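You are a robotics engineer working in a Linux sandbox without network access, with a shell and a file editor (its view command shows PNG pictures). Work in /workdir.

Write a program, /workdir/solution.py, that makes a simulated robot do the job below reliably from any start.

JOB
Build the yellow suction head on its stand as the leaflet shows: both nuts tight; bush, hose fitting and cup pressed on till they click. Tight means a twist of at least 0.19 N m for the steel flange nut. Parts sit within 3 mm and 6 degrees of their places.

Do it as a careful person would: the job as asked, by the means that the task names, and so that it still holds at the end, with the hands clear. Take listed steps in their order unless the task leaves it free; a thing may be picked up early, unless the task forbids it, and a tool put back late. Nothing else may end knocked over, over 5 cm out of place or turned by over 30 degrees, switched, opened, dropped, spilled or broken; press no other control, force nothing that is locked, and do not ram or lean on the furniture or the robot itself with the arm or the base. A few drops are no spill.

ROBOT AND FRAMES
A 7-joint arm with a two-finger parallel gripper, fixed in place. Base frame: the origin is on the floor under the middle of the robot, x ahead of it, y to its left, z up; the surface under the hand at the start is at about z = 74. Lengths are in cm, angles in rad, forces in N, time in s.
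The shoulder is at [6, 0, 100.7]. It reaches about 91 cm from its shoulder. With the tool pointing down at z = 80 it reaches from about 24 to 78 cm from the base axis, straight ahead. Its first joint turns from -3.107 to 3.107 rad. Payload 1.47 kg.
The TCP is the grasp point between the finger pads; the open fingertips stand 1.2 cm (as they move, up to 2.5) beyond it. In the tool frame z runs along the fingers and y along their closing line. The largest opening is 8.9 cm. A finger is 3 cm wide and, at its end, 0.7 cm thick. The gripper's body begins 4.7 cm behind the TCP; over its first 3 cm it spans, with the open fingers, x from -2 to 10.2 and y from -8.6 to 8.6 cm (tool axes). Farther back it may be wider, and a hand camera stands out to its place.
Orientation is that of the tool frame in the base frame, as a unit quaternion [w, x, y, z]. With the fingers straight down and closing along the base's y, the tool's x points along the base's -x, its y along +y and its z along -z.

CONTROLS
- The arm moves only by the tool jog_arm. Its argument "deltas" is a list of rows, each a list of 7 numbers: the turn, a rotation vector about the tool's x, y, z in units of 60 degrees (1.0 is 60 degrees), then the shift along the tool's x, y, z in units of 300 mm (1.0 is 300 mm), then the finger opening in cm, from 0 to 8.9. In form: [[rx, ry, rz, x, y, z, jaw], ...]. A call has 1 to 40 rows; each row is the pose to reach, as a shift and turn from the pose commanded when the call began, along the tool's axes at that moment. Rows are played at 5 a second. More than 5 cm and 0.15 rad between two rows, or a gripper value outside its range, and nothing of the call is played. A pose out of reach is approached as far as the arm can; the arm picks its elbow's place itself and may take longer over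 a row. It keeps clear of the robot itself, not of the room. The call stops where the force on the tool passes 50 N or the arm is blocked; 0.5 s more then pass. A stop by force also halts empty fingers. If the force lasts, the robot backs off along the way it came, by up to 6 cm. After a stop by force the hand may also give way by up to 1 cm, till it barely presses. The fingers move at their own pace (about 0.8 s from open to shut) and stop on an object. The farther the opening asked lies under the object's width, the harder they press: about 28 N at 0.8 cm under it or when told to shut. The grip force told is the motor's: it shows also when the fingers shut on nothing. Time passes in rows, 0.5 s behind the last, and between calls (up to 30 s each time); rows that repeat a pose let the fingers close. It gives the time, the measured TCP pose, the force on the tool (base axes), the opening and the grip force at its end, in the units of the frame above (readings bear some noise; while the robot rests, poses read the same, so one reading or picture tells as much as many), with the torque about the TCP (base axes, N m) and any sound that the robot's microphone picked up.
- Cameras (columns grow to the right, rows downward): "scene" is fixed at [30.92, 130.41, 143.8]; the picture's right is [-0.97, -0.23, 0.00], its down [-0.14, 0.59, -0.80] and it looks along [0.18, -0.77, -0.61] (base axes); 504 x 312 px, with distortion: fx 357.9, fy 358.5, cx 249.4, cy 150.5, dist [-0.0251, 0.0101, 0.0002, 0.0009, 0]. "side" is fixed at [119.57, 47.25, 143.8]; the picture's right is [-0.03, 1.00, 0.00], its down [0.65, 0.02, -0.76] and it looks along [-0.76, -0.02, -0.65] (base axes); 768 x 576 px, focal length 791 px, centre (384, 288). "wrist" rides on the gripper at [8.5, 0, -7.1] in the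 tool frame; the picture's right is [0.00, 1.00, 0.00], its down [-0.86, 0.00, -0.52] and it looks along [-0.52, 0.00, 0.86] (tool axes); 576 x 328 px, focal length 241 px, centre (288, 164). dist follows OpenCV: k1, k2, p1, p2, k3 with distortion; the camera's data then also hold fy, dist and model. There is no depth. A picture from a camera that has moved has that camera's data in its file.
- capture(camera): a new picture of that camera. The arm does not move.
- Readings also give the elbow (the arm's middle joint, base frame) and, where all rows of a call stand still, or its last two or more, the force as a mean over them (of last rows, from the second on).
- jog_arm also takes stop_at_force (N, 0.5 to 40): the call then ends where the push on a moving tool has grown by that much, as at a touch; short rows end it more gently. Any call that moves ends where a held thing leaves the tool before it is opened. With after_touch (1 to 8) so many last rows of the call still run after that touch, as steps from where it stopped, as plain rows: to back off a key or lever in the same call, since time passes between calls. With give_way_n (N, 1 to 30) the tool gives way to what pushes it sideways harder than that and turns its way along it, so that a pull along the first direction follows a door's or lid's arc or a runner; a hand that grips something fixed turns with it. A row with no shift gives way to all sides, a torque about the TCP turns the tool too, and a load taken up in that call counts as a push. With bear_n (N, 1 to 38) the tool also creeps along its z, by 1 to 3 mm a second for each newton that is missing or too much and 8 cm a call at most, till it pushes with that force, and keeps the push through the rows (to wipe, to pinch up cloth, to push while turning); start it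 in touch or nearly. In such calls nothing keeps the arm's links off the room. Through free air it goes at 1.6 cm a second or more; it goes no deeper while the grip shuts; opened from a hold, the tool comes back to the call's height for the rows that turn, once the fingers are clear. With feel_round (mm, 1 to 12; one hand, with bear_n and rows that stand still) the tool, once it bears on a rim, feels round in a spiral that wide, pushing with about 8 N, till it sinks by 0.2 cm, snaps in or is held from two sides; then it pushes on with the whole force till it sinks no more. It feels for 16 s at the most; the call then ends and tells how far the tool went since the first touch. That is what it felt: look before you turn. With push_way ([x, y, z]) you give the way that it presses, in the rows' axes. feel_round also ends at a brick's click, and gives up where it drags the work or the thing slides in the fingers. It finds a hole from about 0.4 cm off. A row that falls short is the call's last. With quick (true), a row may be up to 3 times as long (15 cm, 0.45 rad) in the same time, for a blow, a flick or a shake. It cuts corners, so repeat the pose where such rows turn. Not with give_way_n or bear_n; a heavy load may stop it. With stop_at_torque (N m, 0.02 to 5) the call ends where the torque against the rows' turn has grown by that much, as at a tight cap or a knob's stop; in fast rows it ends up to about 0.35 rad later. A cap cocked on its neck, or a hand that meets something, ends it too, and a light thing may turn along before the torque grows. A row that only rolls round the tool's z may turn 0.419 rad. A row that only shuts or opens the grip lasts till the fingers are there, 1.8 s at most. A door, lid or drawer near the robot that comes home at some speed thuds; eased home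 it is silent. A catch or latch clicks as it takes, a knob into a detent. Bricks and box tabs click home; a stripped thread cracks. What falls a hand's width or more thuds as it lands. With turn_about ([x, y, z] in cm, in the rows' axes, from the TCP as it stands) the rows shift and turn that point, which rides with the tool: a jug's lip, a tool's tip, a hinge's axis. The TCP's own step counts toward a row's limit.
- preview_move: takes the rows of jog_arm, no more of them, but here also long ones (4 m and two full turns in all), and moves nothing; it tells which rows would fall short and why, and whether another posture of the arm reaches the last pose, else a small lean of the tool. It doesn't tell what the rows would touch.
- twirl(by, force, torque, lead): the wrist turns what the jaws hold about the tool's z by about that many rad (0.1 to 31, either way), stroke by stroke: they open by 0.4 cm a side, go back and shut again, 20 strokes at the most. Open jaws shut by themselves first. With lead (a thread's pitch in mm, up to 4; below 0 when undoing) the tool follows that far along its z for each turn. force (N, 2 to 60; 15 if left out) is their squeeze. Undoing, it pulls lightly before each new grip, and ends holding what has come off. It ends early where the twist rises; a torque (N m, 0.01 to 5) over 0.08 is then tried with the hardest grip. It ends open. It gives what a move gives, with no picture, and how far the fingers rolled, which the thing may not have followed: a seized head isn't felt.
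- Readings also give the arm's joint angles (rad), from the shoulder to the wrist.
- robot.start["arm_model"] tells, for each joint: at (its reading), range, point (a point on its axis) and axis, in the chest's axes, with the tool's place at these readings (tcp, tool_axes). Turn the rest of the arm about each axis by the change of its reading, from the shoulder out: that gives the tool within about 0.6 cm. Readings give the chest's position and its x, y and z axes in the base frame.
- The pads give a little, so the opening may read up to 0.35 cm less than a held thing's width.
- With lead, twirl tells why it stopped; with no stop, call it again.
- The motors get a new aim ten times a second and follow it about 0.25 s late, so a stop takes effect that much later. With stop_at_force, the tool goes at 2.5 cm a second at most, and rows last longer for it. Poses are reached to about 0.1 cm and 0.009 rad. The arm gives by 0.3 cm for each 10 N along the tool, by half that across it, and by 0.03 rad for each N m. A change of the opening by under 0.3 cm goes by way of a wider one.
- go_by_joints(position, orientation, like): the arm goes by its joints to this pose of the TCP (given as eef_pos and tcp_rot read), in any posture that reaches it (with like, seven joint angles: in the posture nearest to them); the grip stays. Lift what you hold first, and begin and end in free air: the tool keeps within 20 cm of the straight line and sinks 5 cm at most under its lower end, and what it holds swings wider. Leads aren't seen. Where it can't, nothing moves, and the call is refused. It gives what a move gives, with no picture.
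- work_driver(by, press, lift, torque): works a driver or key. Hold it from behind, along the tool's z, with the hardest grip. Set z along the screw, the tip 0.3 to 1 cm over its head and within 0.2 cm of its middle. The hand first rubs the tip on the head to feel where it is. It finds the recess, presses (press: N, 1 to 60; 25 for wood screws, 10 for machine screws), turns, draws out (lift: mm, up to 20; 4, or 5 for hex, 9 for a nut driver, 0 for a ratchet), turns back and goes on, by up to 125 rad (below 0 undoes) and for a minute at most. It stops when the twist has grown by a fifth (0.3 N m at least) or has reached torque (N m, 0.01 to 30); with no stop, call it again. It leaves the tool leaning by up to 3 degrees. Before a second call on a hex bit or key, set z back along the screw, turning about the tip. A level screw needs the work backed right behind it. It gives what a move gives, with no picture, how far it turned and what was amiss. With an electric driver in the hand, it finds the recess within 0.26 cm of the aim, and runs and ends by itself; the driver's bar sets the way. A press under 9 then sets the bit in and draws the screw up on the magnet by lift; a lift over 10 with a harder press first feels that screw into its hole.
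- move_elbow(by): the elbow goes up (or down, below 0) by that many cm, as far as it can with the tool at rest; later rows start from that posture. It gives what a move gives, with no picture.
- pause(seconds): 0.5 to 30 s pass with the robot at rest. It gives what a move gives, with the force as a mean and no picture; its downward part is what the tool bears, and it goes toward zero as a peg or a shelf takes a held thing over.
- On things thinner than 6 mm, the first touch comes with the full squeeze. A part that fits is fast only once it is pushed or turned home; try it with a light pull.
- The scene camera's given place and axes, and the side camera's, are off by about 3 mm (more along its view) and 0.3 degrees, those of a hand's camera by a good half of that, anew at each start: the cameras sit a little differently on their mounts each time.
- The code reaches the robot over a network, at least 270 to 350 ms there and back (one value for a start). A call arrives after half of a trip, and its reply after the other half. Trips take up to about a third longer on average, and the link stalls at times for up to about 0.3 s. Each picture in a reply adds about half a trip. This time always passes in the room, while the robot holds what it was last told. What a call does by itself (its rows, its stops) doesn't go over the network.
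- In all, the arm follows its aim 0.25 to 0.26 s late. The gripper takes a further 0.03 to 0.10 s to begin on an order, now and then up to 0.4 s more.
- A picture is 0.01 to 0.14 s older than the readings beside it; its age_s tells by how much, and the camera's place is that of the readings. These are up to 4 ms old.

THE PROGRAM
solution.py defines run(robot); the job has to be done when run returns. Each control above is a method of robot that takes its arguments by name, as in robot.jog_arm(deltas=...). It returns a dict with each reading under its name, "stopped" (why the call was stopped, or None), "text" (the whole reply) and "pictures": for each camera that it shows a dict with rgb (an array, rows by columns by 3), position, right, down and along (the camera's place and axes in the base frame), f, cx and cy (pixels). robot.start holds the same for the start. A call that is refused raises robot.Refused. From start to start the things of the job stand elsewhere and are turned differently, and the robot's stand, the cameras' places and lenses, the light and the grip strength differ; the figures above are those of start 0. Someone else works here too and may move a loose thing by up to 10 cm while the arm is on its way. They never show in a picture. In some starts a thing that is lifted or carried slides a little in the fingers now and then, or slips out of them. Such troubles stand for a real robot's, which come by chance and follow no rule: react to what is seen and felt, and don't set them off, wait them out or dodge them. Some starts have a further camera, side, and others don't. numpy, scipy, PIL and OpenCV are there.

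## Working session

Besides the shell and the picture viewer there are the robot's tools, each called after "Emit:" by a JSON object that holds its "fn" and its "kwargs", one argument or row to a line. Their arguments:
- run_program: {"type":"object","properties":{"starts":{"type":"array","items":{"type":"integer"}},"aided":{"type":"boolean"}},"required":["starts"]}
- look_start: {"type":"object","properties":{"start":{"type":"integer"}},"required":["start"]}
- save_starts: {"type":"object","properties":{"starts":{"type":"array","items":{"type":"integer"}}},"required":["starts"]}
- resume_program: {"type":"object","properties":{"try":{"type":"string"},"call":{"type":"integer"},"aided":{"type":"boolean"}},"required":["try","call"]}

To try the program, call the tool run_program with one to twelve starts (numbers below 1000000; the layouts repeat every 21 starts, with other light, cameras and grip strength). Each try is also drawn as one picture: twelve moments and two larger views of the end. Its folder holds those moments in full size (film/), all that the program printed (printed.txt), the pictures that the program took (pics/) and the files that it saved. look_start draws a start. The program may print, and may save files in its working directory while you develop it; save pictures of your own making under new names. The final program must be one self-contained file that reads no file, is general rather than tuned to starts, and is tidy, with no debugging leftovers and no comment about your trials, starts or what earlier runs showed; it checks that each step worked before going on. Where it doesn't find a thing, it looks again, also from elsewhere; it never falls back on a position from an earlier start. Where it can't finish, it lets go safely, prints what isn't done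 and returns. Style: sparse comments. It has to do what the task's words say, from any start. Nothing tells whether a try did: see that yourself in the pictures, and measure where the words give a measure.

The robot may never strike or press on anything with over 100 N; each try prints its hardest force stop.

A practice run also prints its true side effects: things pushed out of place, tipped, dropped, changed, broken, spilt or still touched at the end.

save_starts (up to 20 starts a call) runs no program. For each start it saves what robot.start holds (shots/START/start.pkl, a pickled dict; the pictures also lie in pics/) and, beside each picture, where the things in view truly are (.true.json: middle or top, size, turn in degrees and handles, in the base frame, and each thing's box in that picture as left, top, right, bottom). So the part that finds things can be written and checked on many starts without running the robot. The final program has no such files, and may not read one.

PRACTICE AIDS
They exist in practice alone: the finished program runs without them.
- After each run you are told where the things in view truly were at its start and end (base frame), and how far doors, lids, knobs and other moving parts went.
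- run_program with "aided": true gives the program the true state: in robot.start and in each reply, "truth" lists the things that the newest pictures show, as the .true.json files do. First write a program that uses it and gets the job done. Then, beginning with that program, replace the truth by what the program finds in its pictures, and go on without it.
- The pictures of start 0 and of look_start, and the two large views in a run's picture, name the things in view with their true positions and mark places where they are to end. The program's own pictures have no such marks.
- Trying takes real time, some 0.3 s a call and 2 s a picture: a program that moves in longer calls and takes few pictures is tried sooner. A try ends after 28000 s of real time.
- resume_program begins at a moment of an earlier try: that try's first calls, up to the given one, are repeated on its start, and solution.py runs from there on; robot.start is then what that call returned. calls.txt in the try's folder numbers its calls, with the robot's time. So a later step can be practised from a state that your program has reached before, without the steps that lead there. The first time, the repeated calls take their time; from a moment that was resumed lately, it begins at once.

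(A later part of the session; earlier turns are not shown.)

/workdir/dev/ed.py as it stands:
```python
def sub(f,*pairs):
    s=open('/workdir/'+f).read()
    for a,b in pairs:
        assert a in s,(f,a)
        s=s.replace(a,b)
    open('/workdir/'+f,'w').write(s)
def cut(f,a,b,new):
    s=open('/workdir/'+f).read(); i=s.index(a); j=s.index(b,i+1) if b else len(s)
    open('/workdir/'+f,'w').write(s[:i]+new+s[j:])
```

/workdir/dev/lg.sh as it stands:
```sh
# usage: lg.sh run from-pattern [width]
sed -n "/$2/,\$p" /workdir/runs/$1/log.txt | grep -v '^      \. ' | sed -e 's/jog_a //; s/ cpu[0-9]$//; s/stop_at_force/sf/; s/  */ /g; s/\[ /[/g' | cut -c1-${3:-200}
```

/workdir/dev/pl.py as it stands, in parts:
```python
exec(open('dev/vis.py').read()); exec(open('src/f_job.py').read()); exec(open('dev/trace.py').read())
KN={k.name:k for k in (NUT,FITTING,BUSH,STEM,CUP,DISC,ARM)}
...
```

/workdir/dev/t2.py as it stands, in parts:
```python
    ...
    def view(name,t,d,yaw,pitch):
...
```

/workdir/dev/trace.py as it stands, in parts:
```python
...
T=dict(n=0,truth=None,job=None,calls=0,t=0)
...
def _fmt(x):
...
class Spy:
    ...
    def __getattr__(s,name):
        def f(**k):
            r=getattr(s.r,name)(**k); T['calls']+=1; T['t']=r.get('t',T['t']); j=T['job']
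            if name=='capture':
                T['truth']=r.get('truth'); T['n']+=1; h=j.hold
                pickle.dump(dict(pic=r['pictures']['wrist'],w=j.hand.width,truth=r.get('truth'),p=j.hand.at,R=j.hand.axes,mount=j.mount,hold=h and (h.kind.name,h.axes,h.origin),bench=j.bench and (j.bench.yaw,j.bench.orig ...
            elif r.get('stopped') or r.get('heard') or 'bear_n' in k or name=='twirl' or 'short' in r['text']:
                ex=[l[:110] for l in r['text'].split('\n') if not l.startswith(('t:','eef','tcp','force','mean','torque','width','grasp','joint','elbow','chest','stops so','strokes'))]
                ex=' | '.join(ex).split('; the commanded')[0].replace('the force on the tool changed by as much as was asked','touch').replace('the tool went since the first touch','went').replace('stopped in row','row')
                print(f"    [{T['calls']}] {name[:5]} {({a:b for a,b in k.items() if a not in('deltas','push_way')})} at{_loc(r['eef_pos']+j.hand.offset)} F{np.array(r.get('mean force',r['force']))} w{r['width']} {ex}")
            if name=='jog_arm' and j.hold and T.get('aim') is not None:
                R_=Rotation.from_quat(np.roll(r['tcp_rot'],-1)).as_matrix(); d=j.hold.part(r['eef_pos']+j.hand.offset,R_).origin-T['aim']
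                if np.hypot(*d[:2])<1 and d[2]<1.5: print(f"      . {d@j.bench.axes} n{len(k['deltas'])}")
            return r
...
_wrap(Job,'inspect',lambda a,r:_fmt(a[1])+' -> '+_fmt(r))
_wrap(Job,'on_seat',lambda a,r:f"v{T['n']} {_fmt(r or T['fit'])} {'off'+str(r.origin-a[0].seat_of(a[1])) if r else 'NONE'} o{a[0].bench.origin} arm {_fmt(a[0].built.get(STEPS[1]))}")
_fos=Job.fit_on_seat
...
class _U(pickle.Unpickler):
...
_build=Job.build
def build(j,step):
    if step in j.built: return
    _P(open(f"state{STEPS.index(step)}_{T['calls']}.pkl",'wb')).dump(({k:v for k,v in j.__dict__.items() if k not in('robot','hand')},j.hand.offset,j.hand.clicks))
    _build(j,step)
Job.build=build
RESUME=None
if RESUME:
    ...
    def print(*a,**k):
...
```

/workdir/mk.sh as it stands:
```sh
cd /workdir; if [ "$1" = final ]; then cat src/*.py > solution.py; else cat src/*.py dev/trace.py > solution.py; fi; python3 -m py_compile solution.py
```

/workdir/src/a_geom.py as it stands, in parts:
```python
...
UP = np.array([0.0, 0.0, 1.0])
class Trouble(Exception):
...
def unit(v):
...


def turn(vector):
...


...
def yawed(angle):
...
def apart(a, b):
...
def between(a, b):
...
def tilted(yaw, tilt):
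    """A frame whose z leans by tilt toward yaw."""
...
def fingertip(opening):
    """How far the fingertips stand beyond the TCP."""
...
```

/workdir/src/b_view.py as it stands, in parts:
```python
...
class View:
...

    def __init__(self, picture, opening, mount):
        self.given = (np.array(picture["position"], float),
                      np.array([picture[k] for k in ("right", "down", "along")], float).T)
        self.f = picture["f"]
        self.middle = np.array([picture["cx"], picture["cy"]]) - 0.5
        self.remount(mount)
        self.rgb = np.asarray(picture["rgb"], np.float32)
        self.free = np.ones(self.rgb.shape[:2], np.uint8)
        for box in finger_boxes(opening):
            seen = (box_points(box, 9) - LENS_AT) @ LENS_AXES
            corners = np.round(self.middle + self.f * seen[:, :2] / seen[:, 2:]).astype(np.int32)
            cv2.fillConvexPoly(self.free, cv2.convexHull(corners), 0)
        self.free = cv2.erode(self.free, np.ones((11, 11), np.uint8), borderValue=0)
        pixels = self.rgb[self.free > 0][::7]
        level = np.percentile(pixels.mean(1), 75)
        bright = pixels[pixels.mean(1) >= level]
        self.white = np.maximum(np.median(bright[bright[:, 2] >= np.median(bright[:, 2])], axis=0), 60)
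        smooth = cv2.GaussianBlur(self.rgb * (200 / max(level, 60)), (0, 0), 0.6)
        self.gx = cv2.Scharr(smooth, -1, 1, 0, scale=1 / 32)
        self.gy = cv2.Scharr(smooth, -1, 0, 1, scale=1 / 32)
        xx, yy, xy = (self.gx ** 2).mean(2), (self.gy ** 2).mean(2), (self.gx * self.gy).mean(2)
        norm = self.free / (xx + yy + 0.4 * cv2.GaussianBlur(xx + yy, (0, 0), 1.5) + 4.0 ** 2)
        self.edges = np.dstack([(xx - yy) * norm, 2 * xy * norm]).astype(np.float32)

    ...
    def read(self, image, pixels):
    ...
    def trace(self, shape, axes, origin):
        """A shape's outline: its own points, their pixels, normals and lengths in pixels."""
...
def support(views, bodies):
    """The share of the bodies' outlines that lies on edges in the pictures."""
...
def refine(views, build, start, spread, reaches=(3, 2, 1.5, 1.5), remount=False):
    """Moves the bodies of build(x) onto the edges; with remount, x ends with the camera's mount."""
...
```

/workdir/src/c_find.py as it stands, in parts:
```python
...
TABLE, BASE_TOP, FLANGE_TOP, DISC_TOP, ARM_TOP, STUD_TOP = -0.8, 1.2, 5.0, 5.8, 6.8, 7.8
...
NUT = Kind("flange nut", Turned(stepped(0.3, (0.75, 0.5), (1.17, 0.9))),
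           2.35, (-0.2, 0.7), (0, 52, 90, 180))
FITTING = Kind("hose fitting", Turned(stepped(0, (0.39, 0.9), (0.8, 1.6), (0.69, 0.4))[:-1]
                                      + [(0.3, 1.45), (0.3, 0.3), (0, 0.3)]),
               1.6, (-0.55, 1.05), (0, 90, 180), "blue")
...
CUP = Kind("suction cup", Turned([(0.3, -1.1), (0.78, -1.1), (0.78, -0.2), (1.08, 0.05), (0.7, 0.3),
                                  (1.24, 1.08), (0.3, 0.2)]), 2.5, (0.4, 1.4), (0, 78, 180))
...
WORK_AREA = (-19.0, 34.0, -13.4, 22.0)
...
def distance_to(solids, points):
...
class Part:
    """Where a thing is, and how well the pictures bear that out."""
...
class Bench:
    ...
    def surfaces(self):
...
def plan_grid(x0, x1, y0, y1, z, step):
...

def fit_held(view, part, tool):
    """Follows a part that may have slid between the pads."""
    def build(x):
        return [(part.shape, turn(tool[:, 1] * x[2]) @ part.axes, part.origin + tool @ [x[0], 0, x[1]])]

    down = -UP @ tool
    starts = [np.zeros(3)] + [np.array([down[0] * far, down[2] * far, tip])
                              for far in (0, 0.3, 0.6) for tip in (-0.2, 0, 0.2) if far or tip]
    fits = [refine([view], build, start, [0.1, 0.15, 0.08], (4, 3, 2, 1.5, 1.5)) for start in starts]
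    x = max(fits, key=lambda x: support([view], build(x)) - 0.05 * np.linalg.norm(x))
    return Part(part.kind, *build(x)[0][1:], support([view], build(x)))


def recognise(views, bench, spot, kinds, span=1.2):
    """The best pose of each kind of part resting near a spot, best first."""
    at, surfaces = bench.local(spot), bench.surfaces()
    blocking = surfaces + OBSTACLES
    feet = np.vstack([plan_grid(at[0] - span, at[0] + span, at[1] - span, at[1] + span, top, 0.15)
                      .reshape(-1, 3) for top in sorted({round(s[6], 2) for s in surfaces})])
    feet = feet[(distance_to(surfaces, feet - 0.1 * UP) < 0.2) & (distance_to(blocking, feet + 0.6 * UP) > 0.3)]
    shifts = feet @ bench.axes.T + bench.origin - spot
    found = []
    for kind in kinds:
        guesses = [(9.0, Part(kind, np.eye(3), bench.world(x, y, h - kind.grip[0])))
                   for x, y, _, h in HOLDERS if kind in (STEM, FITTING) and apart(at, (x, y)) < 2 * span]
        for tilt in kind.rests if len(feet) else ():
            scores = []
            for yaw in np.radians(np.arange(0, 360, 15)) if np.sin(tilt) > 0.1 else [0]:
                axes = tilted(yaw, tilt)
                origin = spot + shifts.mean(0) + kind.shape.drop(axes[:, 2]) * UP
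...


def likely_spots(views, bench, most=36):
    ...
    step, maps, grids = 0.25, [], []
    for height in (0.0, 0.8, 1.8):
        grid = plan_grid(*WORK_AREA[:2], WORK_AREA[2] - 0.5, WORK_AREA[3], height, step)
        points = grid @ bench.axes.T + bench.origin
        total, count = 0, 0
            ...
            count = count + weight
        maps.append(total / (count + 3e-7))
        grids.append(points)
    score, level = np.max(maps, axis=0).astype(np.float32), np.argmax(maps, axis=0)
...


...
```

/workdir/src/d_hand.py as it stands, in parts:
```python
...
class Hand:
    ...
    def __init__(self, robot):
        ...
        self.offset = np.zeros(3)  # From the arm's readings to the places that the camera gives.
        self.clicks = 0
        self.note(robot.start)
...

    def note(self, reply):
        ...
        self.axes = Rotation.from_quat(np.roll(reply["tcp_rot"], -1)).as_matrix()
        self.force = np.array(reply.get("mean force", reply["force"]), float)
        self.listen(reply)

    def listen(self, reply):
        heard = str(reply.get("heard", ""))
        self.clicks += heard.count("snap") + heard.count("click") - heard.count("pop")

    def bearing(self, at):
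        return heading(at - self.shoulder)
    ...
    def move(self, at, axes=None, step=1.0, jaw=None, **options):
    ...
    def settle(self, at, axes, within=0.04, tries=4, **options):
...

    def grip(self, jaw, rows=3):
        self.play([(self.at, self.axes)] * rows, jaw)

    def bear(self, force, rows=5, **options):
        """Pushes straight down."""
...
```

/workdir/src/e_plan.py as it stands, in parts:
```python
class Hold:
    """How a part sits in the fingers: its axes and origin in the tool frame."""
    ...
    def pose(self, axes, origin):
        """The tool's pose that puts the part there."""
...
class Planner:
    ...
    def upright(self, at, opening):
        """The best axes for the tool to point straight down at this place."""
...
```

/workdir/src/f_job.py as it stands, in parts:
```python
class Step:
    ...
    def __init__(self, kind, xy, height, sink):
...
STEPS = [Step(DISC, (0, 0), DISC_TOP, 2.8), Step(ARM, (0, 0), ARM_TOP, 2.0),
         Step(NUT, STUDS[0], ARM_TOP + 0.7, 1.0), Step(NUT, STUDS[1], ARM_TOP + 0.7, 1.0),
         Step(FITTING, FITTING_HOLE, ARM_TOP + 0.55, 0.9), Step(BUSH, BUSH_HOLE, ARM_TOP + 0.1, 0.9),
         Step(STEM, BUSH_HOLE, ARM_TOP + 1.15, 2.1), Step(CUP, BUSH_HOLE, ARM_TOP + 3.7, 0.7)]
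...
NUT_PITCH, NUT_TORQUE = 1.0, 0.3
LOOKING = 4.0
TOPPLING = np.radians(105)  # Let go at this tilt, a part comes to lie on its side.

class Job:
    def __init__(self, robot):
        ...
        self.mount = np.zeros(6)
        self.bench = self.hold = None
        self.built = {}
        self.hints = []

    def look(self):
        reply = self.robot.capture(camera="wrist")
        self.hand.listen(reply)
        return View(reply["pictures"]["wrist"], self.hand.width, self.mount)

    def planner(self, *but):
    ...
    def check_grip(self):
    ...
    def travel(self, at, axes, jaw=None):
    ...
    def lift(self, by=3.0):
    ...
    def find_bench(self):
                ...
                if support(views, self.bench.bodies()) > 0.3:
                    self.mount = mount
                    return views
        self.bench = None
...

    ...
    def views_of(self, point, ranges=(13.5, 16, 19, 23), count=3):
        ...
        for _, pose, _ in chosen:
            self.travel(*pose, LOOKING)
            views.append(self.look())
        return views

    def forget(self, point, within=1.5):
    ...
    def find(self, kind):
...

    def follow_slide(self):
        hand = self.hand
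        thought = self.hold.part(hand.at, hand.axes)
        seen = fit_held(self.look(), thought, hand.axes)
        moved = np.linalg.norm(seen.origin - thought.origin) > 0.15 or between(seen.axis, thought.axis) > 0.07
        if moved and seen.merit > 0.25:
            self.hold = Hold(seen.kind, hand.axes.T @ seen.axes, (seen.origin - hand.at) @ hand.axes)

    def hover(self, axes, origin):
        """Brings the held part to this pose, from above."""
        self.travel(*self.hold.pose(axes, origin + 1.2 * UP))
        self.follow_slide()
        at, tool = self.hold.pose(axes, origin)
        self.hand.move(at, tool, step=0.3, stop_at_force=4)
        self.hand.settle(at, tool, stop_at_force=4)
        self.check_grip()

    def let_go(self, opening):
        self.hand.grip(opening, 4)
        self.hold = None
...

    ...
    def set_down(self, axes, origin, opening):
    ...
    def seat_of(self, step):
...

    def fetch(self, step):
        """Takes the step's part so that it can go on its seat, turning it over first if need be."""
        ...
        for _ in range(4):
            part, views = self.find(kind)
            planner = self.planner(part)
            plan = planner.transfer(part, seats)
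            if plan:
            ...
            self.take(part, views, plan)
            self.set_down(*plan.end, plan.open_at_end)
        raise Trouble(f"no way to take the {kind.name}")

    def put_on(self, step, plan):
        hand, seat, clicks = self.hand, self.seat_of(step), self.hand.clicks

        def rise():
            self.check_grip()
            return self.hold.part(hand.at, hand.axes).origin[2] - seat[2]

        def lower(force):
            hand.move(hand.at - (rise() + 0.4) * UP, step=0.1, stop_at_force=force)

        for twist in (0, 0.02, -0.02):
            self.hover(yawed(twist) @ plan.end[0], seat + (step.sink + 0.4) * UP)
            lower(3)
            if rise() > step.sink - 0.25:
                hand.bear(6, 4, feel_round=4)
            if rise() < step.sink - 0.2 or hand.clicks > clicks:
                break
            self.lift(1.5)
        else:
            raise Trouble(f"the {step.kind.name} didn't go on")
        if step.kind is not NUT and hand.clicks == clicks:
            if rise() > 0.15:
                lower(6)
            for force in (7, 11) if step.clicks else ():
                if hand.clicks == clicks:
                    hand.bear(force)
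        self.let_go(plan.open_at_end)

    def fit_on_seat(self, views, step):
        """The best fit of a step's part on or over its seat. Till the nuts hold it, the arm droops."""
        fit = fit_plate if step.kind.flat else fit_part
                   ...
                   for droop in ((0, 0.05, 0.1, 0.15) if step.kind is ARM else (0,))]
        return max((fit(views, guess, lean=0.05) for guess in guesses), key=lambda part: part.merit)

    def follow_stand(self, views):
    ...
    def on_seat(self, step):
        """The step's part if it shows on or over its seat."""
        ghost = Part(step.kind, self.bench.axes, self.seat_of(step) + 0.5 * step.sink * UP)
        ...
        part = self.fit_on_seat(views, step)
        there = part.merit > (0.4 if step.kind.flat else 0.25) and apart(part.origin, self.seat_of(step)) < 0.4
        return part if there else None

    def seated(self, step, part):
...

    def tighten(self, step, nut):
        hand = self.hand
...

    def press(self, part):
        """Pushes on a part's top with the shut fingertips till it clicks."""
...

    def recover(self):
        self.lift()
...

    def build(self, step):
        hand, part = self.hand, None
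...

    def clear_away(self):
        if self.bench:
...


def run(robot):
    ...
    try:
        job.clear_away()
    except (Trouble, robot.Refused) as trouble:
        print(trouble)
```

```bash
cd /workdir && python3 - <<'E'
exec(open('dev/ed.py').read())
sub('src/b_view.py',("def __init__(self, picture, opening, mount):","def __init__(self, picture, opening, mount, white=None):"),
("""        self.white = np.maximum(np.median(bright[bright[:, 2] >= np.median(bright[:, 2])], axis=0), 60)
""","""        palest = np.median(bright[bright[:, 2] >= np.median(bright[:, 2])], axis=0)
        self.white = np.maximum(palest, 60) if white is None else white
"""))
cut('src/c_find.py',"def fit_held(","def recognise(",'''def fit_held(view, part, tool):
    """Follows a part that may have slid or swung between the pads."""
    closing = tool[:, 1]
    side = unit(np.cross(closing, UP))
    down = np.cross(closing, side)
    pivot = part.origin + np.mean(part.kind.grip) * part.axis

    def build(x):
        swing = turn(closing * x[2] + np.cross(closing, part.axis) * x[3])
        return [(part.shape, swing @ part.axes,
                 pivot + swing @ (part.origin - pivot) + x[0] * down + x[1] * side)]

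    spread = [0.15, 0.02, 0.06, 0.05 if part.kind is CUP else 0.002]
    fits = [refine([view], build, [far, 0, tip, 0], spread, (4, 3, 2, 1.5, 1.5))
            for far in (0, -0.3, 0.3, 0.6, 1.0) for tip in (0, -0.15, 0.15, -0.3, 0.3)]
    x = max(fits, key=lambda x: support([view], build(x)) - 0.06 * abs(x[0]) - 0.2 * abs(x[2]))
    return Part(part.kind, *build(x)[0][1:], support([view], build(x)))


''')
sub('src/d_hand.py',("self.clicks = 0","self.clicks = self.pops = 0"),
("""        self.clicks += heard.count("snap") + heard.count("click") - heard.count("pop")
""","""        self.clicks += heard.count("snap") + heard.count("click")
        self.pops += heard.count("pop")
"""),("""        self.force = np.array(reply.get("mean force", reply["force"]), float)\n""",""),
("""    def grip(self, jaw, rows=3):""","""    def raise_elbow(self):
        if abs(self.joints[2]) > 0.9:
            self.note(self.robot.move_elbow(by=15))

    def grip(self, jaw, rows=3):"""))
f='src/f_job.py'
sub(f,("self.bench = self.hold = None","self.bench = self.hold = self.white = None"),
("self.hand.width, self.mount)","self.hand.width, self.mount, self.white)"),
("""                    self.mount = mount
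""","""                    self.mount, self.white = mount, np.median([view.white for view in views], axis=0)
"""),
("""            self.travel(*pose, LOOKING)
            views.append(self.look())
        return views""","""            self.travel(*pose, LOOKING)
            views.append(self.look())
        hand.raise_elbow()
        return views"""))
cut(f,"    def follow_slide(self):","    def let_go(",'''    def follow_slide(self):
        hand = self.hand
        thought = self.hold.part(hand.at, hand.axes)
        seen = fit_held(self.look(), thought, hand.axes)
        moved = np.linalg.norm(seen.origin - thought.origin) > 0.15 or between(seen.axis, thought.axis) > 0.07
        if seen.merit > 0.25 and (moved or seen.kind is CUP):
            self.hold = Hold(seen.kind, hand.axes.T @ seen.axes, (seen.origin - hand.at) @ hand.axes)

    def hover(self, axes, origin):
        """Brings the held part to this pose, from above."""
        self.travel(*self.hold.pose(axes, origin + 1.3 * UP))
        self.follow_slide()
        at, tool = self.hold.pose(axes, origin)
        for above in (0.6, 0.3, 0.1):
            self.hand.move(at + above * UP, tool, step=0.3, stop_at_force=4)
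        self.hand.settle(at, tool, stop_at_force=4)
        self.check_grip()

''')
cut(f,"    def put_on(self, step, plan):","    def fit_on_seat(",'''    def put_on(self, step, plan):
        hand, seat = self.hand, self.seat_of(step)
        entered = step.sink - 0.2 if step.kind is NUT else min(0.6 * step.sink, 0.8)

        def rise():
            self.check_grip()
            return self.hold.part(hand.at, hand.axes).origin[2] - seat[2]

        def lower(force):
            hand.move(hand.at - (rise() + 0.4) * UP, step=0.1, stop_at_force=force)

        for x, y, twist in TRIES:
            self.hover(yawed(twist) @ plan.end[0], seat + (x, y, step.sink + 0.25))
            lower(3)
            if entered < rise() < step.sink - 0.4:
                lower(6)
            if rise() > entered:
                hand.bear(6, 4, feel_round=4)
                if entered < rise() < step.sink - 0.4:
                    lower(6)
            if rise() < entered:
                break
            self.lift(1.5 + step.sink - rise())
        else:
            raise Trouble(f"the {step.kind.name} didn't go on")
        if step.kind is not NUT and rise() > 0.15:
            lower(5)
        self.let_go(plan.open_at_end)

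''')
cut(f,"    def press(self, part):","    def recover(self):",'''    def press(self, part, done):
        """Pushes on a part's top with the shut fingertips, harder till done() holds."""
        hand = self.hand
        top = 0 if part.kind.flat else part.shape.high
        at = part.origin + (top + fingertip(0) + 0.7) * UP
        axes = self.planner().upright(at, 0)
        self.travel(at + 1.5 * UP, axes, 0)
        hand.settle(at, axes, 0.1, step=0.3, stop_at_force=3)
        hand.move(at - (1.1 + part.origin[2] - self.bench.origin[2] - FLANGE_TOP) * UP, axes,
                  step=0.15, stop_at_force=4)
        for force in (7, 12, 18):
            if not done():
                hand.bear(force)
        self.lift()

''')
sub(f,("""        hand.move(at - (1.1 + part.origin[2] - self.bench.origin[2] - FLANGE_TOP) * UP, axes,
                  step=0.15, stop_at_force=4)
""","""        hand.move(at - 3 * UP, axes, step=0.1, stop_at_force=4)
"""),("LOOKING = 4.0\n","""# Where a part doesn't go on, it is tried a little to the side (x, y) and turned.
TRIES = ((0, 0, 0), (0, 0, 0), (0.1, 0, 0.02), (-0.1, 0, -0.02), (0, 0.1, 0), (0, -0.1, 0))
LOOKING = 4.0
"""))
cut(f,"    def build(self, step):","    def clear_away(self):",'''    def make_fast(self, step, part):
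        """Tightens or presses a part that is on its seat, and any that has popped out. True if all held."""
        hand, wanted = self.hand, sum(each.clicks for each in {*self.built, step})
        if step.kind is NUT:
            return self.tighten(step, part)

        def clicked():
            return hand.clicks - hand.pops >= wanted

        if not self.seated(step, part):
            self.press(part, lambda: step.clicks and clicked())
        elif not clicked() or hand.pops > self.pops_mended:
            self.press(part, clicked)
        for other in (FITTING,) if not clicked() else ():
            pass
        self.pops_mended = hand.pops
        return clicked()

    def build(self, step):
        part = None
        for attempt in range(8):
            try:
                if attempt:
                    self.recover()
                    part = self.on_seat(step)
                if not part:
                    self.put_on(step, self.fetch(step))
                    part = self.on_seat(step)
                if not part:
                    raise Trouble(f"the {step.kind.name} isn't on its seat")
                fast = self.make_fast(step, part)
                part = self.on_seat(step)
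                if not (part and fast and self.seated(step, part)):
                    raise Trouble(f"the {step.kind.name} isn't home")
                self.built[step] = part
                self.bench.parts.append(part)
                print(f"{step.kind.name}: done")
                return
            except (Trouble, self.robot.Refused) as trouble:
                print(trouble)
        raise Trouble(f"gave up on the {step.kind.name}")

''')
E
```

```text
(no output)
```

```bash
cd /workdir && python3 - <<'E'
exec(open('dev/ed.py').read())
f='src/f_job.py'
cut(f,"    def make_fast(self, step, part):","    def clear_away(self):",'''    def unclicked(self, step):
        """How many of the parts up to this one have yet to click, going by the sounds."""
        return sum(each.clicks for each in {*self.built, step}) - self.hand.clicks + self.hand.pops

    def press_home(self, step, part):
        """Presses a part, and any other that has popped out meanwhile."""
        if self.seated(step, part) or step.clicks:
            self.press(part, lambda: self.unclicked(step) <= 0)
        else:
            self.press(part, lambda: False)
        for other in self.built.values():
            if other.kind is FITTING and self.unclicked(step) > 0:
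                self.press(other, lambda: self.unclicked(step) <= 0)

    def build(self, step):
        part, views, pops, tight = None, [], self.hand.pops, step.kind is not NUT
        for attempt in range(8):
            try:
                if attempt:
                    self.recover()
                    part, views = self.on_seat(step)
                if not part or (attempt % 3 == 2 and step.kind is not NUT):
                    self.put_on(step, self.fetch(step, part, views))
                    part, views = self.on_seat(step)
                if not part:
                    raise Trouble(f"the {step.kind.name} isn't on its seat")
                if step.kind is NUT:
                    tight = self.tighten(part)
                    part, views = self.on_seat(step)
                elif self.unclicked(step) > 0 or self.hand.pops > pops or not self.seated(step, part):
                    self.press_home(step, part)
                    part, views = self.on_seat(step)
                if not (part and tight and self.seated(step, part)):
                    raise Trouble(f"the {step.kind.name} isn't home")
                if self.unclicked(step) > 0:
                    if attempt < 3:
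                        raise Trouble("a click is missing")
                    self.doubts.append(f"no click was heard at the {step.kind.name}")
                self.hand.clicks += self.unclicked(step)
                self.built[step] = part
                self.bench.parts.append(part)
                print(f"{step.kind.name}: done")
                return
            except (Trouble, self.robot.Refused) as trouble:
                print(trouble)
        raise Trouble(f"gave up on the {step.kind.name}")

''')
sub(f,("def tighten(self, step, nut):","def tighten(self, nut):"),
("        self.hints = []\n\n    def look","        self.hints, self.doubts = [], []\n\n    def look"),
("        return part if there else None\n","        return (part if there else None), views\n"),
('''"""The step's part if it shows on or over its seat."""''','''"""The step's part if it shows on or over its seat, and the pictures."""'''),
("def fetch(self, step):","def fetch(self, step, part, views):"),
("""            part, views = self.find(kind)
            planner = self.planner(part)
""","""            if not part:
                part, views = self.find(kind)
            planner = self.planner(part)
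"""),
("""            self.set_down(*plan.end, plan.open_at_end)
        raise""","""            self.set_down(*plan.end, plan.open_at_end)
            part = None
        raise"""),
("""        return max((fit(views, guess, lean=0.05) for guess in guesses), key=lambda part: part.merit)
""","""        best = max((fit(views, guess, lean=0.05) for guess in guesses), key=lambda part: part.merit)
        if best.merit < 0.33 and not step.kind.flat:
            crooked = [Part(step.kind, tilted(yaw, 0.25), guess.origin + 0.2 * yawed(yaw)[:, 0])
                       for guess in guesses for yaw in range(6)]
            best = max([best] + [fit(views, guess) for guess in crooked], key=lambda part: part.merit)
        return best
"""),
("apart(part.origin, self.seat_of(step)) < 0.4","apart(part.origin, self.seat_of(step)) < 0.4 + part.tilt"),
("""    try:
        job.clear_away()""","""    for doubt in job.doubts:
        print(doubt)
    try:
        job.clear_away()"""))
sub('src/c_find.py',("""    for height in (0.0, 0.8, 1.8):
        grid = plan_grid(*WORK_AREA[:2], WORK_AREA[2] - 0.5, WORK_AREA[3], height, step)
""","""    for height in (0.0, 0.8, 1.8, ARM_TOP + 0.7):
        grid = plan_grid(*WORK_AREA[:2], WORK_AREA[2] - 0.5, WORK_AREA[3], height, step)
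"""),("""        maps.append(total / (count + 3e-7))
""","""        borne = height < FLANGE_TOP or distance_to(bench.surfaces(), grid) < 1.0
        maps.append(borne * total / (count + 3e-7))
"""))
sub('dev/trace.py',("""{_fmt(r or T['fit'])} {'off'+str(r.origin-a[0].seat_of(a[1])) if r else 'NONE'}""","""{_fmt(r[0] or T['fit'])} {'off'+str((r[0].origin-a[0].seat_of(a[1]))@a[0].bench.axes) if r[0] else 'NONE'}"""),
("j.hand.offset,j.hand.clicks))","j.hand.offset,j.hand.clicks-j.hand.pops))"),
("    _build(j,step)\n","    _build(j,step)\n    if step is STEPS[3]: j.tighten(j.built[STEPS[2]])\n"),
("or name=='twirl'","or name in('twirl','move_elbow')"),("w{r['width']} {ex}","w{r['width']} {ex} {r['joint angles'] if name=='move_elbow' else ''}"))
E
sh mk.sh
```

```text
(no output)
```

Emit:
{"fn": "run_program", "kwargs": {
  "starts": [6,8,4,13],
  "aided": true
}}

```text
start 6: the program ran to its end; ended at 841 s after 229 calls; force stops 0; side effects: none; picture: runs/017_start6/film.png
truly, at the start (base frame, cm): flange disc middle [47.0, 25.8, 75.2], turned -35.0 degrees; suction arm middle [25.4, 54.1, 76.1], turned 45.0 degrees; cup stem middle [56.8, 37.1, 76.9], turned 121.0 degrees; steel flange nut middle [46.2, 50.5, 75.1], turned 138.0 degrees; steel flange nut middle [53.8, 46.6, 74.7], turned -177.0 degrees; guide bush middle [37.3, 33.7, 75.8], turned 120.0 degrees; hose fitting middle [40.9, 52.4, 76.2], turned -54.0 degrees; suction cup middle [51.7, 31.6, 75.9], turned -28.0 degrees; flange stand middle [38.8, 44.2, 78.7], turned -45.0 degrees; suction head board middle [38.2, 41.7, 75.5], turned -45.0 degrees; suction head leaflet middle [8.5, 70.5, 85.1], turned -47.0 degrees
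truly, at the end (base frame, cm): flange disc middle [35.7, 47.4, 80.2], turned -45.0 degrees; suction arm middle [39.0, 44.1, 81.1], turned -45.0 degrees; cup stem middle [56.9, 37.1, 76.9], turned 121.0 degrees; steel flange nut middle [37.4, 49.1, 82.3], turned 158.0 degrees; steel flange nut middle [33.9, 45.6, 82.3], turned -155.0 degrees; guide bush middle [37.3, 33.6, 75.8], turned 120.0 degrees; hose fitting middle [40.9, 52.4, 76.2], turned -54.0 degrees; suction cup middle [51.8, 31.5, 75.9], turned -28.0 degrees; flange stand middle [38.8, 44.2, 78.7], turned -45.0 degrees; suction head board middle [38.2, 41.7, 75.5], turned -45.0 degrees; grey spacer middle [60.4, 51.0, 74.8], turned -45.0 degrees; grey spacer middle [64.5, 55.2, 74.8], turned -45.0 degrees; metal card middle [65.5, 50.2, 74.3], turned -45.0 degrees; suction head leaflet middle [8.5, 70.5, 85.1], turned -47.0 degrees; engraved slate coaster middle [37.4, 81.9, 74.3], turned -34.0 degrees; bubble wrap sleeve middle [37.6, 82.4, 74.0]
217 the arm didn't get there ()
220 the arm didn't get there ()
223 the arm didn't get there ()
226 the arm didn't get there ()
229 the arm didn't get there ()
ABORT

start 8: the program ran to its end; ended at 1215 s after 327 calls; force stops 0; side effects: none; picture: runs/017_start8/film.png
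truly, at the start (base frame, cm): flange disc middle [43.3, 32.0, 75.2], turned 131.0 degrees; suction arm middle [21.8, 57.6, 76.1], turned 45.0 degrees; cup stem middle [34.3, 59.1, 76.9], turned 134.0 degrees; steel flange nut middle [38.8, 56.4, 75.0], turned -71.0 degrees; steel flange nut middle [53.8, 45.1, 74.7], turned 86.0 degrees; guide bush middle [27.4, 44.8, 75.8], turned 56.0 degrees; hose fitting middle [53.7, 34.9, 76.2], turned 122.0 degrees; suction cup middle [49.2, 50.6, 75.1], turned 18.0 degrees; flange stand middle [35.3, 47.7, 78.7], turned -45.0 degrees; suction head board middle [34.6, 45.3, 75.5], turned -45.0 degrees; suction head leaflet middle [4.1, 73.8, 85.1], turned -44.0 degrees
truly, at the end (base frame, cm): flange disc middle [32.6, 51.2, 80.2], turned 133.0 degrees; suction arm middle [35.8, 47.7, 81.1], turned -47.0 degrees; cup stem middle [34.3, 59.0, 76.9], turned 134.0 degrees; steel flange nut middle [34.4, 52.8, 82.3], turned 11.0 degrees; steel flange nut middle [30.7, 49.4, 82.3], turned 24.0 degrees; guide bush middle [27.4, 44.8, 75.8], turned 56.0 degrees; hose fitting middle [53.7, 34.8, 76.2], turned 121.0 degrees; suction cup middle [49.2, 50.6, 75.1], turned 18.0 degrees; flange stand middle [35.6, 47.8, 78.7], turned -47.0 degrees; suction head board middle [34.6, 45.2, 75.5], turned -45.0 degrees; grey spacer middle [56.8, 54.5, 74.8], turned -45.0 degrees; grey spacer middle [61.0, 58.7, 74.8], turned -45.0 degrees; metal card middle [62.0, 53.8, 74.3], turned -45.0 degrees; engraved slate coaster middle [33.9, 85.4, 74.3], turned -34.0 degrees; bubble wrap sleeve middle [34.1, 85.9, 74.0]; riser block middle [50.3, 21.7, 75.4], turned -43.0 degrees
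217 the flange nut didn't go on
218 the flange nut has left the fingers
249 looking for the flange nut
282 no way to take the flange nut
304 the flange nut isn't home
327 the flange nut isn't home
ABORT

start 4: the program ran to its end; ended at 1339 s after 429 calls; force stops 0; side effects: none; picture: runs/017_start4/film.png
truly, at the start (base frame, cm): flange disc middle [43.5, 29.4, 75.2], turned -35.0 degrees; suction arm middle [21.8, 57.6, 76.1], turned 45.0 degrees; cup stem middle [53.2, 45.6, 74.8], turned -5.0 degrees; steel flange nut middle [40.2, 59.9, 74.7], turned -27.0 degrees; steel flange nut middle [27.7, 42.6, 75.5], turned -45.0 degrees; guide bush middle [36.2, 34.1, 75.8], turned -45.0 degrees; hose fitting middle [42.3, 53.9, 75.4], turned -177.0 degrees; suction cup middle [31.9, 38.3, 75.9], turned -45.0 degrees; riser block middle [50.3, 21.7, 75.4], turned -43.0 degrees; jig plate middle [65.3, 15.7, 77.1], turned -45.0 degrees; card jig board middle [65.0, 14.9, 75.1], turned -45.0 degrees; brass clamp nut middle [70.6, 0.6, 75.5], turned -45.0 degrees; end stop middle [74.6, 4.6, 75.8], turned -50.0 degrees; toe clamp middle [79.2, 8.5, 75.9], turned -45.0 degrees
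truly, at the end (base frame, cm): flange disc middle [32.1, 50.9, 80.2], turned -45.0 degrees; suction arm middle [35.4, 47.6, 81.1], turned -45.0 degrees; cup stem middle [40.2, 42.7, 82.7], turned 18.0 degrees; steel flange nut middle [33.8, 52.7, 82.3], turned -49.0 degrees; steel flange nut middle [30.3, 49.1, 82.3], turned -78.0 degrees; guide bush middle [40.2, 42.8, 81.7], turned 45.0 degrees; hose fitting middle [36.9, 46.1, 82.1], turned -178.0 degrees; suction cup middle [40.2, 42.7, 85.2], turned -90.0 degrees; flange stand middle [35.2, 47.7, 78.7], turned -45.0 degrees; suction head board middle [34.6, 45.3, 75.5], turned -45.0 degrees; grey spacer middle [56.8, 54.5, 74.8], turned -45.0 degrees; riser block middle [50.3, 21.7, 75.4], turned -43.0 degrees; metal card middle [62.0, 53.8, 74.3], turned -45.0 degrees; metal card middle [62.1, 53.8, 74.2], turned -45.0 degrees; metal card middle [62.1, 53.8, 74.1], turned -46.0 degrees; metal card middle [62.1, 53.7, 74.0], turned -45.0 degrees
300 looking for the cup stem
326 looking for the cup stem

start 13: the program ran to its end; ended at 1225 s after 362 calls; force stops 0; side effects: none; picture: runs/017_start13/film.png
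truly, at the start (base frame, cm): flange disc middle [47.0, 32.9, 75.2], turned -35.0 degrees; suction arm middle [25.4, 61.2, 76.1], turned 45.0 degrees; cup stem middle [49.6, 45.7, 76.9], turned 132.0 degrees; steel flange nut middle [24.0, 49.0, 75.5], turned 58.0 degrees; steel flange nut middle [33.4, 46.2, 75.5], turned -127.0 degrees; guide bush middle [46.1, 57.2, 75.1], turned 133.0 degrees; hose fitting middle [39.0, 36.5, 76.2], turned 172.0 degrees; suction cup middle [56.9, 42.7, 75.9], turned 164.0 degrees; riser block middle [53.9, 25.2, 75.4], turned -43.0 degrees
truly, at the end (base frame, cm): flange disc middle [35.5, 54.5, 80.2], turned -45.0 degrees; suction arm middle [38.9, 51.1, 81.1], turned -46.0 degrees; cup stem middle [49.6, 45.7, 76.9], turned 132.0 degrees; steel flange nut middle [37.3, 56.2, 82.3], turned 19.0 degrees; steel flange nut middle [33.8, 52.7, 82.3], turned -130.0 degrees; guide bush middle [48.1, 55.1, 75.1], turned -46.0 degrees; hose fitting middle [40.4, 49.6, 82.1], turned -164.0 degrees; suction cup middle [56.9, 42.7, 75.9], turned 164.0 degrees; grey spacer middle [60.4, 58.1, 74.8], turned -45.0 degrees; metal card middle [65.5, 57.3, 74.3], turned -45.0 degrees; riser block middle [53.9, 25.2, 75.4], turned -43.0 degrees; suction head board middle [38.1, 48.8, 75.5], turned -45.0 degrees; flange stand middle [38.7, 51.3, 78.7], turned -45.0 degrees; grey spacer middle [64.5, 62.3, 74.8], turned -45.0 degrees; jig plate middle [68.8, 19.3, 77.1], turned -45.0 degrees; card jig board middle [68.6, 18.4, 75.1], turned -45.0 degrees
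100 the suction arm has left the fingers
107 looking for the suction arm
274 the hose fitting has left the fingers
281 looking for the hose fitting
349 the guide bush has left the fingers
362 looking for the guide bush
ABORT
```

```bash
cd /workdir; sed -n '/suction arm: done/,$p' runs/017_start6/log.txt | sed -e 's/jog_a //; s/ cpu[0-9]$//; s/stop_at_force/sf/; s/  */ /g; s/\[ /[/g' | cut -c1-210; tail -22 runs/017_start6/calls.txt | tr '\n' ';'
```

```text
suction arm: done
 rec [(' nut', 0.54, 1), (' cup', 0.23, 1), ('bush', 0.1, 173)]
 [100 275s] inspect < nut [13.4 12.37 -0.08] t4 m0.56 e[0.11 -0.05 -0.06] tt0> -> [< nut [13.37 12.28 -0.1 ] t0 m0.54 e[0.03 -0.09 -0.08] tt0> [v28 v29 v30]]
 [100 275s] transfer <plan rho0 o[0. 0. 2.12] take lean0 tw-29 4.0 put lean0 tw1 4.0 end[-0. -2.5 8.05] t0>
 [109 294s] take w2.37 o[-0.04 -0. 2.11] q[0.84 0.87 -0.1 1.26 0.09 1.02 0.47]
 . [0.08 -0.11 1.32] n14
 [111 298s] fit_held v32 < nut [0.08 -2.61 10.04] t1 m0.61 e[0. -0.01 -0.04] tt1> d[-0. -0. 0.03] a0.6 m0 0.55
 . [0.02 0.11 0.64] n3
 . [-0.1 -0. 0.27] n2
 . [0.01 0.08 0.13] n1
 . [-0. 0.08 -0.03] n1
 . [-0.06 -0.02 -0.02] n1
 . [0.08 -0. 0.1 ] n1
 . [-0.03 -0.01 -0.04] n1
 [119] {'sf': 3} at[-0.1 -2.51 10.33] F[0.2 0.9 0.8] w2.37 row 7: touch 
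 . [-0.07 -0.05 -0.53] n17
 . [-0.06 -0.05 -0.52] n4
 [127 328s] on_seat v35 < nut [-0.04 -2.53 8.08] t1 m0.58 e[-0.02 -0.06 -0.11] tt0> off[-0.04 -0.03 0.58] o[35.69 47.3 74.72] arm < arm [0.03 0.09 6.97] t3 m0.63 e[0.08 -0.04 -0.1 ] tt4>
 [135] twirl {'by': 18, 'force': 20, 'torque': 0.3, 'lead': 1.0} at[-0.13 -2.49 10.23] F[-0.09 0.16 -0.05] w3.62 fingers rolled: 17.994 
 [136] twirl {'by': 18, 'force': 20, 'torque': 0.3, 'lead': 1.0} at[-0.08 -2.52 10.08] F[-0.03 -0.03 -0.11] w3.51 fingers rolled: 16.755 
 [137] twirl {'by': 18, 'force': 20, 'torque': 0.3, 'lead': 1.0} at[-0.08 -2.49 10.03] F[0.05 0.04 -0.03] w3.51 fingers rolled: 3.211 | stopped: the twist at the wrist rose to the torque asked for 
 [145 517s] on_seat v38 < nut [-0.04 -2.5 7.54] t2 m0.55 e[0.02 -0.07 -0.05] tt0> off[-0.04 0. 0.04] o[35.72 47.27 74.72] arm < arm [-0.03 0.08 6.77] t0 m0.65 e[0.06 -0.09 -0.1 ] tt0>
flange nut: done
 rec [(' nut', 0.35, 89), (' cup', 0.17, 80), ('stem', 0.12, 83)]
 [151 533s] inspect < nut [5.2 9.7 0.36] t90 m0.37 e[0.06 -0.05 -0.02] tt90> -> [< nut [5.21 9.71 0.37] t90 m0.38 e[0.07 -0.05 -0.01] tt90> [v39 v40 v41]]
 [151 533s] transfer 
 [151 533s] transfer <plan rho90 o[-1.15 0. 1.87] take lean0 tw-3 4.0 put lean38 tw113 4.0 end[19. -4. 1.05] t52>
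 [160 552s] take w2.42 o[-1.16 0. 1.83] q[1.08 0.85 -0.27 1.3 0.24 1.03 -0.07]
 . [0.06 -0.01 1.45] n30
 [162 559s] fit_held v43 < nut [19.07 -4.01 3.66] t52 m0.67 e[-0.04 0.05 0.28] tt52> d[0.21 0. -0.3 ] a0.2 m0 0.16
 . [-0.03 0.05 0.51] n5
 . [0.04 -0.02 0.32] n1
 . [-0.03 0.06 0.12] n1
 . [0.04 0. 0.01] n1
 . [-0.03 -0.06 -0. ] n1
 . [-0.03 -0.06 -0. ] n1
 . [-0.01 -0.03 0.01] n1
 [170] {'sf': 2} at[19.22 -3.97 3.19] F[0.2 0.5 0. ] w2.42 row 7: touch 
 . [0.03 -0.02 -0.45] n15
 . [0.03 -0.02 -0.45] n4
 rec [(' nut', 0.49, 49), (' cup', 0.15, 179), ('stem', 0.12, 2)]
 [178 590s] inspect < nut [19. -4. 1.05] t52 m1.00 e[0.01 0. -0.04] tt49> -> [< nut [19.11 -4. 1.05] t52 m0.49 e[0.09 -0.07 -0.04] tt49> [v44 v45 v46]]
 [178 590s] transfer <plan rho53 o[1.1 0. 2.03] take lean1 tw-69 4.0 put lean53 tw-71 4.0 end[0. 2.5 8.05] t0>
 [184 605s] take w2.41 o[1.11 0. 2.04] q[1.15 0.39 -0.5 2.08 0.28 0.74 0.99]
 . [0.07 -0.09 1.18] n14
 [186 609s] fit_held v48 < nut [0.05 2.4 10.03] t7 m0.58 e[0.05 -0.07 -0.06] tt3> d[-0.09 -0. -0.03] a6.5 m0 0.41
 . [-0.02 0.06 0.68] n3
 . [-0.08 0.01 0.2 ] n2
 . [-0.01 0.09 0.09] n1
 . [0.04 -0.01 0.1 ] n1
 . [0.04 0.01 -0.03] n1
 . [-0.13 -0. -0.01] n1
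 . [0.06 0. -0.03] n1
 [194] {'sf': 3} at[0.73 2.82 10.71] F[-0.6 1.2 0.4] w2.41 row 5: touch 
 . [0.1 -0.05 -0.17] n17
 [195] {'bear_n': 6, 'feel_round': 4} at[0.53 2.89 10.22] F[-0.17 0.36 5.29] w2.41 went: [-0.07, 0.18, -0.48] | row 4: it sank and bears again, or is held from two sides 
 . [-0.13 0.02 -0.65] n4
 . [-0.14 0.03 -0.65] n4
 [203 649s] on_seat v51 < nut [-0.05 2.56 8.04] t2 m0.58 e[0.03 0.02 -0.14] tt0> off[-0.05 0.06 0.54] o[35.66 47.26 74.72] arm < arm [0.02 0.11 6.75] t0 m0.58 e[0.06 -0.11 -0.12] tt0>
 [211] twirl {'by': 18, 'force': 20, 'torque': 0.3, 'lead': 1.0} at[-0.1 2.54 10.22] F[-0.16 -0.09 0.18] w3.6 fingers rolled: 17.994 
 [212] twirl {'by': 18, 'force': 20, 'torque': 0.3, 'lead': 1.0} at[-0.1 2.51 9.88] F[0.02 0.03 -0.04] w3.64 fingers rolled: 17.994 
 [213] twirl {'by': 18, 'force': 20, 'torque': 0.3, 'lead': 1.0} at[-0.08 2.53 9.88] F[0. 0.02 0.01] w3.49 fingers rolled: 1.117 | stopped: the twist at the wrist rose to the torque asked for 
 [216] {} at[-0.03 2.44 13.62] F[1.1 0.1 0.4] w4.0 out of reach, approached as far as the arm can: row 6 (row 6: joint 7 at its end (1 is at the shoulder); short 
 [217] {} at[0.02 2.45 13.74] F[0.2 -0.3 0.1] w4.0 out of reach, approached as far as the arm can: row 2 (row 2: joint 7 at its end (1 is at the shoulder); short 
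the arm didn't get there ()
 [218] {'sf': 12} at[0.04 2.44 16.33] F[-0.2 0.5 -0.8] w4.0 out of reach, approached as far as the arm can: row 6 (row 6: joint 7 at its end (1 is at the shoulder); short 
 [219] {} at[0.03 2.44 16.34] F[0.2 0.6 0.3] w4.0 out of reach, approached as far as the arm can: row 2 (row 2: joint 7 at its end (1 is at the shoulder); short 
 [220] {} at[0.03 2.44 16.34] F[0.3 -0.5 -0.2] w4.0 out of reach, approached as far as the arm can: row 2 (row 2: joint 7 at its end (1 is at the shoulder); short 
the arm didn't get there ()
 [221] {'sf': 12} at[0.06 2.34 18.29] F[1. 0.1 0.2] w4.0 out of reach, approached as far as the arm can: row 5 (row 5: joint 7 at its end (1 is at the shoulder); short 
 [222] {} at[0.16 2.17 18.27] F[0.8 -0.5 0.3] w4.0 out of reach, approached as far as the arm can: row 2 (row 2: joint 7 at its end (1 is at the shoulder); short 
 [223] {} at[0.17 2.18 18.28] F[-0.1 0.3 0.4] w4.0 out of reach, approached as far as the arm can: row 2 (row 2: joint 7 at its end (1 is at the shoulder); short 
the arm didn't get there ()
 [224] {'sf': 12} at[0.07 2.2 19.92] F[-0.3 -0.6 -1.1] w4.0 out of reach, approached as far as the arm can: row 4 (row 4: joint 7 at its end (1 is at the shoulder); short 
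 [225] {} at[0.09 2.19 19.91] F[0.6 0.1 0.8] w4.0 out of reach, approached as far as the arm can: row 2 (row 2: joint 7 at its end (1 is at the shoulder); short 
 [226] {} at[0.09 2.19 19.91] F[-0.3 0.6 -0.6] w4.0 out of reach, approached as far as the arm can: row 2 (row 2: joint 7 at its end (1 is at the shoulder); short 
the arm didn't get there ()
 [227] {'sf': 12} at[0.1 2.13 21.64] F[-0.1 -0.6 1. ] w4.0 out of reach, approached as far as the arm can: row 5 (row 5: joint 7 at its end (1 is at the shoulder); short 
 [228] {} at[0.14 2.13 21.66] F[-0.5 -0.2 0.6] w4.0 out of reach, approached as far as the arm can: row 2 (row 2: joint 7 at its end (1 is at the shoulder); short 
 [229] {} at[0.14 2.13 21.66] F[-0.3 -0.3 0.6] w4.0 out of reach, approached as far as the arm can: row 2 (row 2: joint 7 at its end (1 is at the shoulder); short 
the arm didn't get there ()
208 659.8 s jog_arm;209 661.0 s jog_arm;210 663.3 s jog_arm;211 724.2 s twirl;212 792.6 s twirl;213 814.5 s twirl;214 816.4 s jog_arm;215 818.7 s jog_arm;216 821.0 s jog_arm;217 822.3 s jog_arm;218 824.4 s jog_arm;219 825.8 s jog_arm;220 827.1 s jog_arm;221 829.0 s jog_arm;222 830.4 s jog_arm;223 831.8 s jog_arm;224 833.6 s jog_arm;225 835.0 s jog_arm;226 836.3 s jog_arm;227 838.2 s jog_arm;228 839.6 s jog_arm;229 841.1 s jog_arm;
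```

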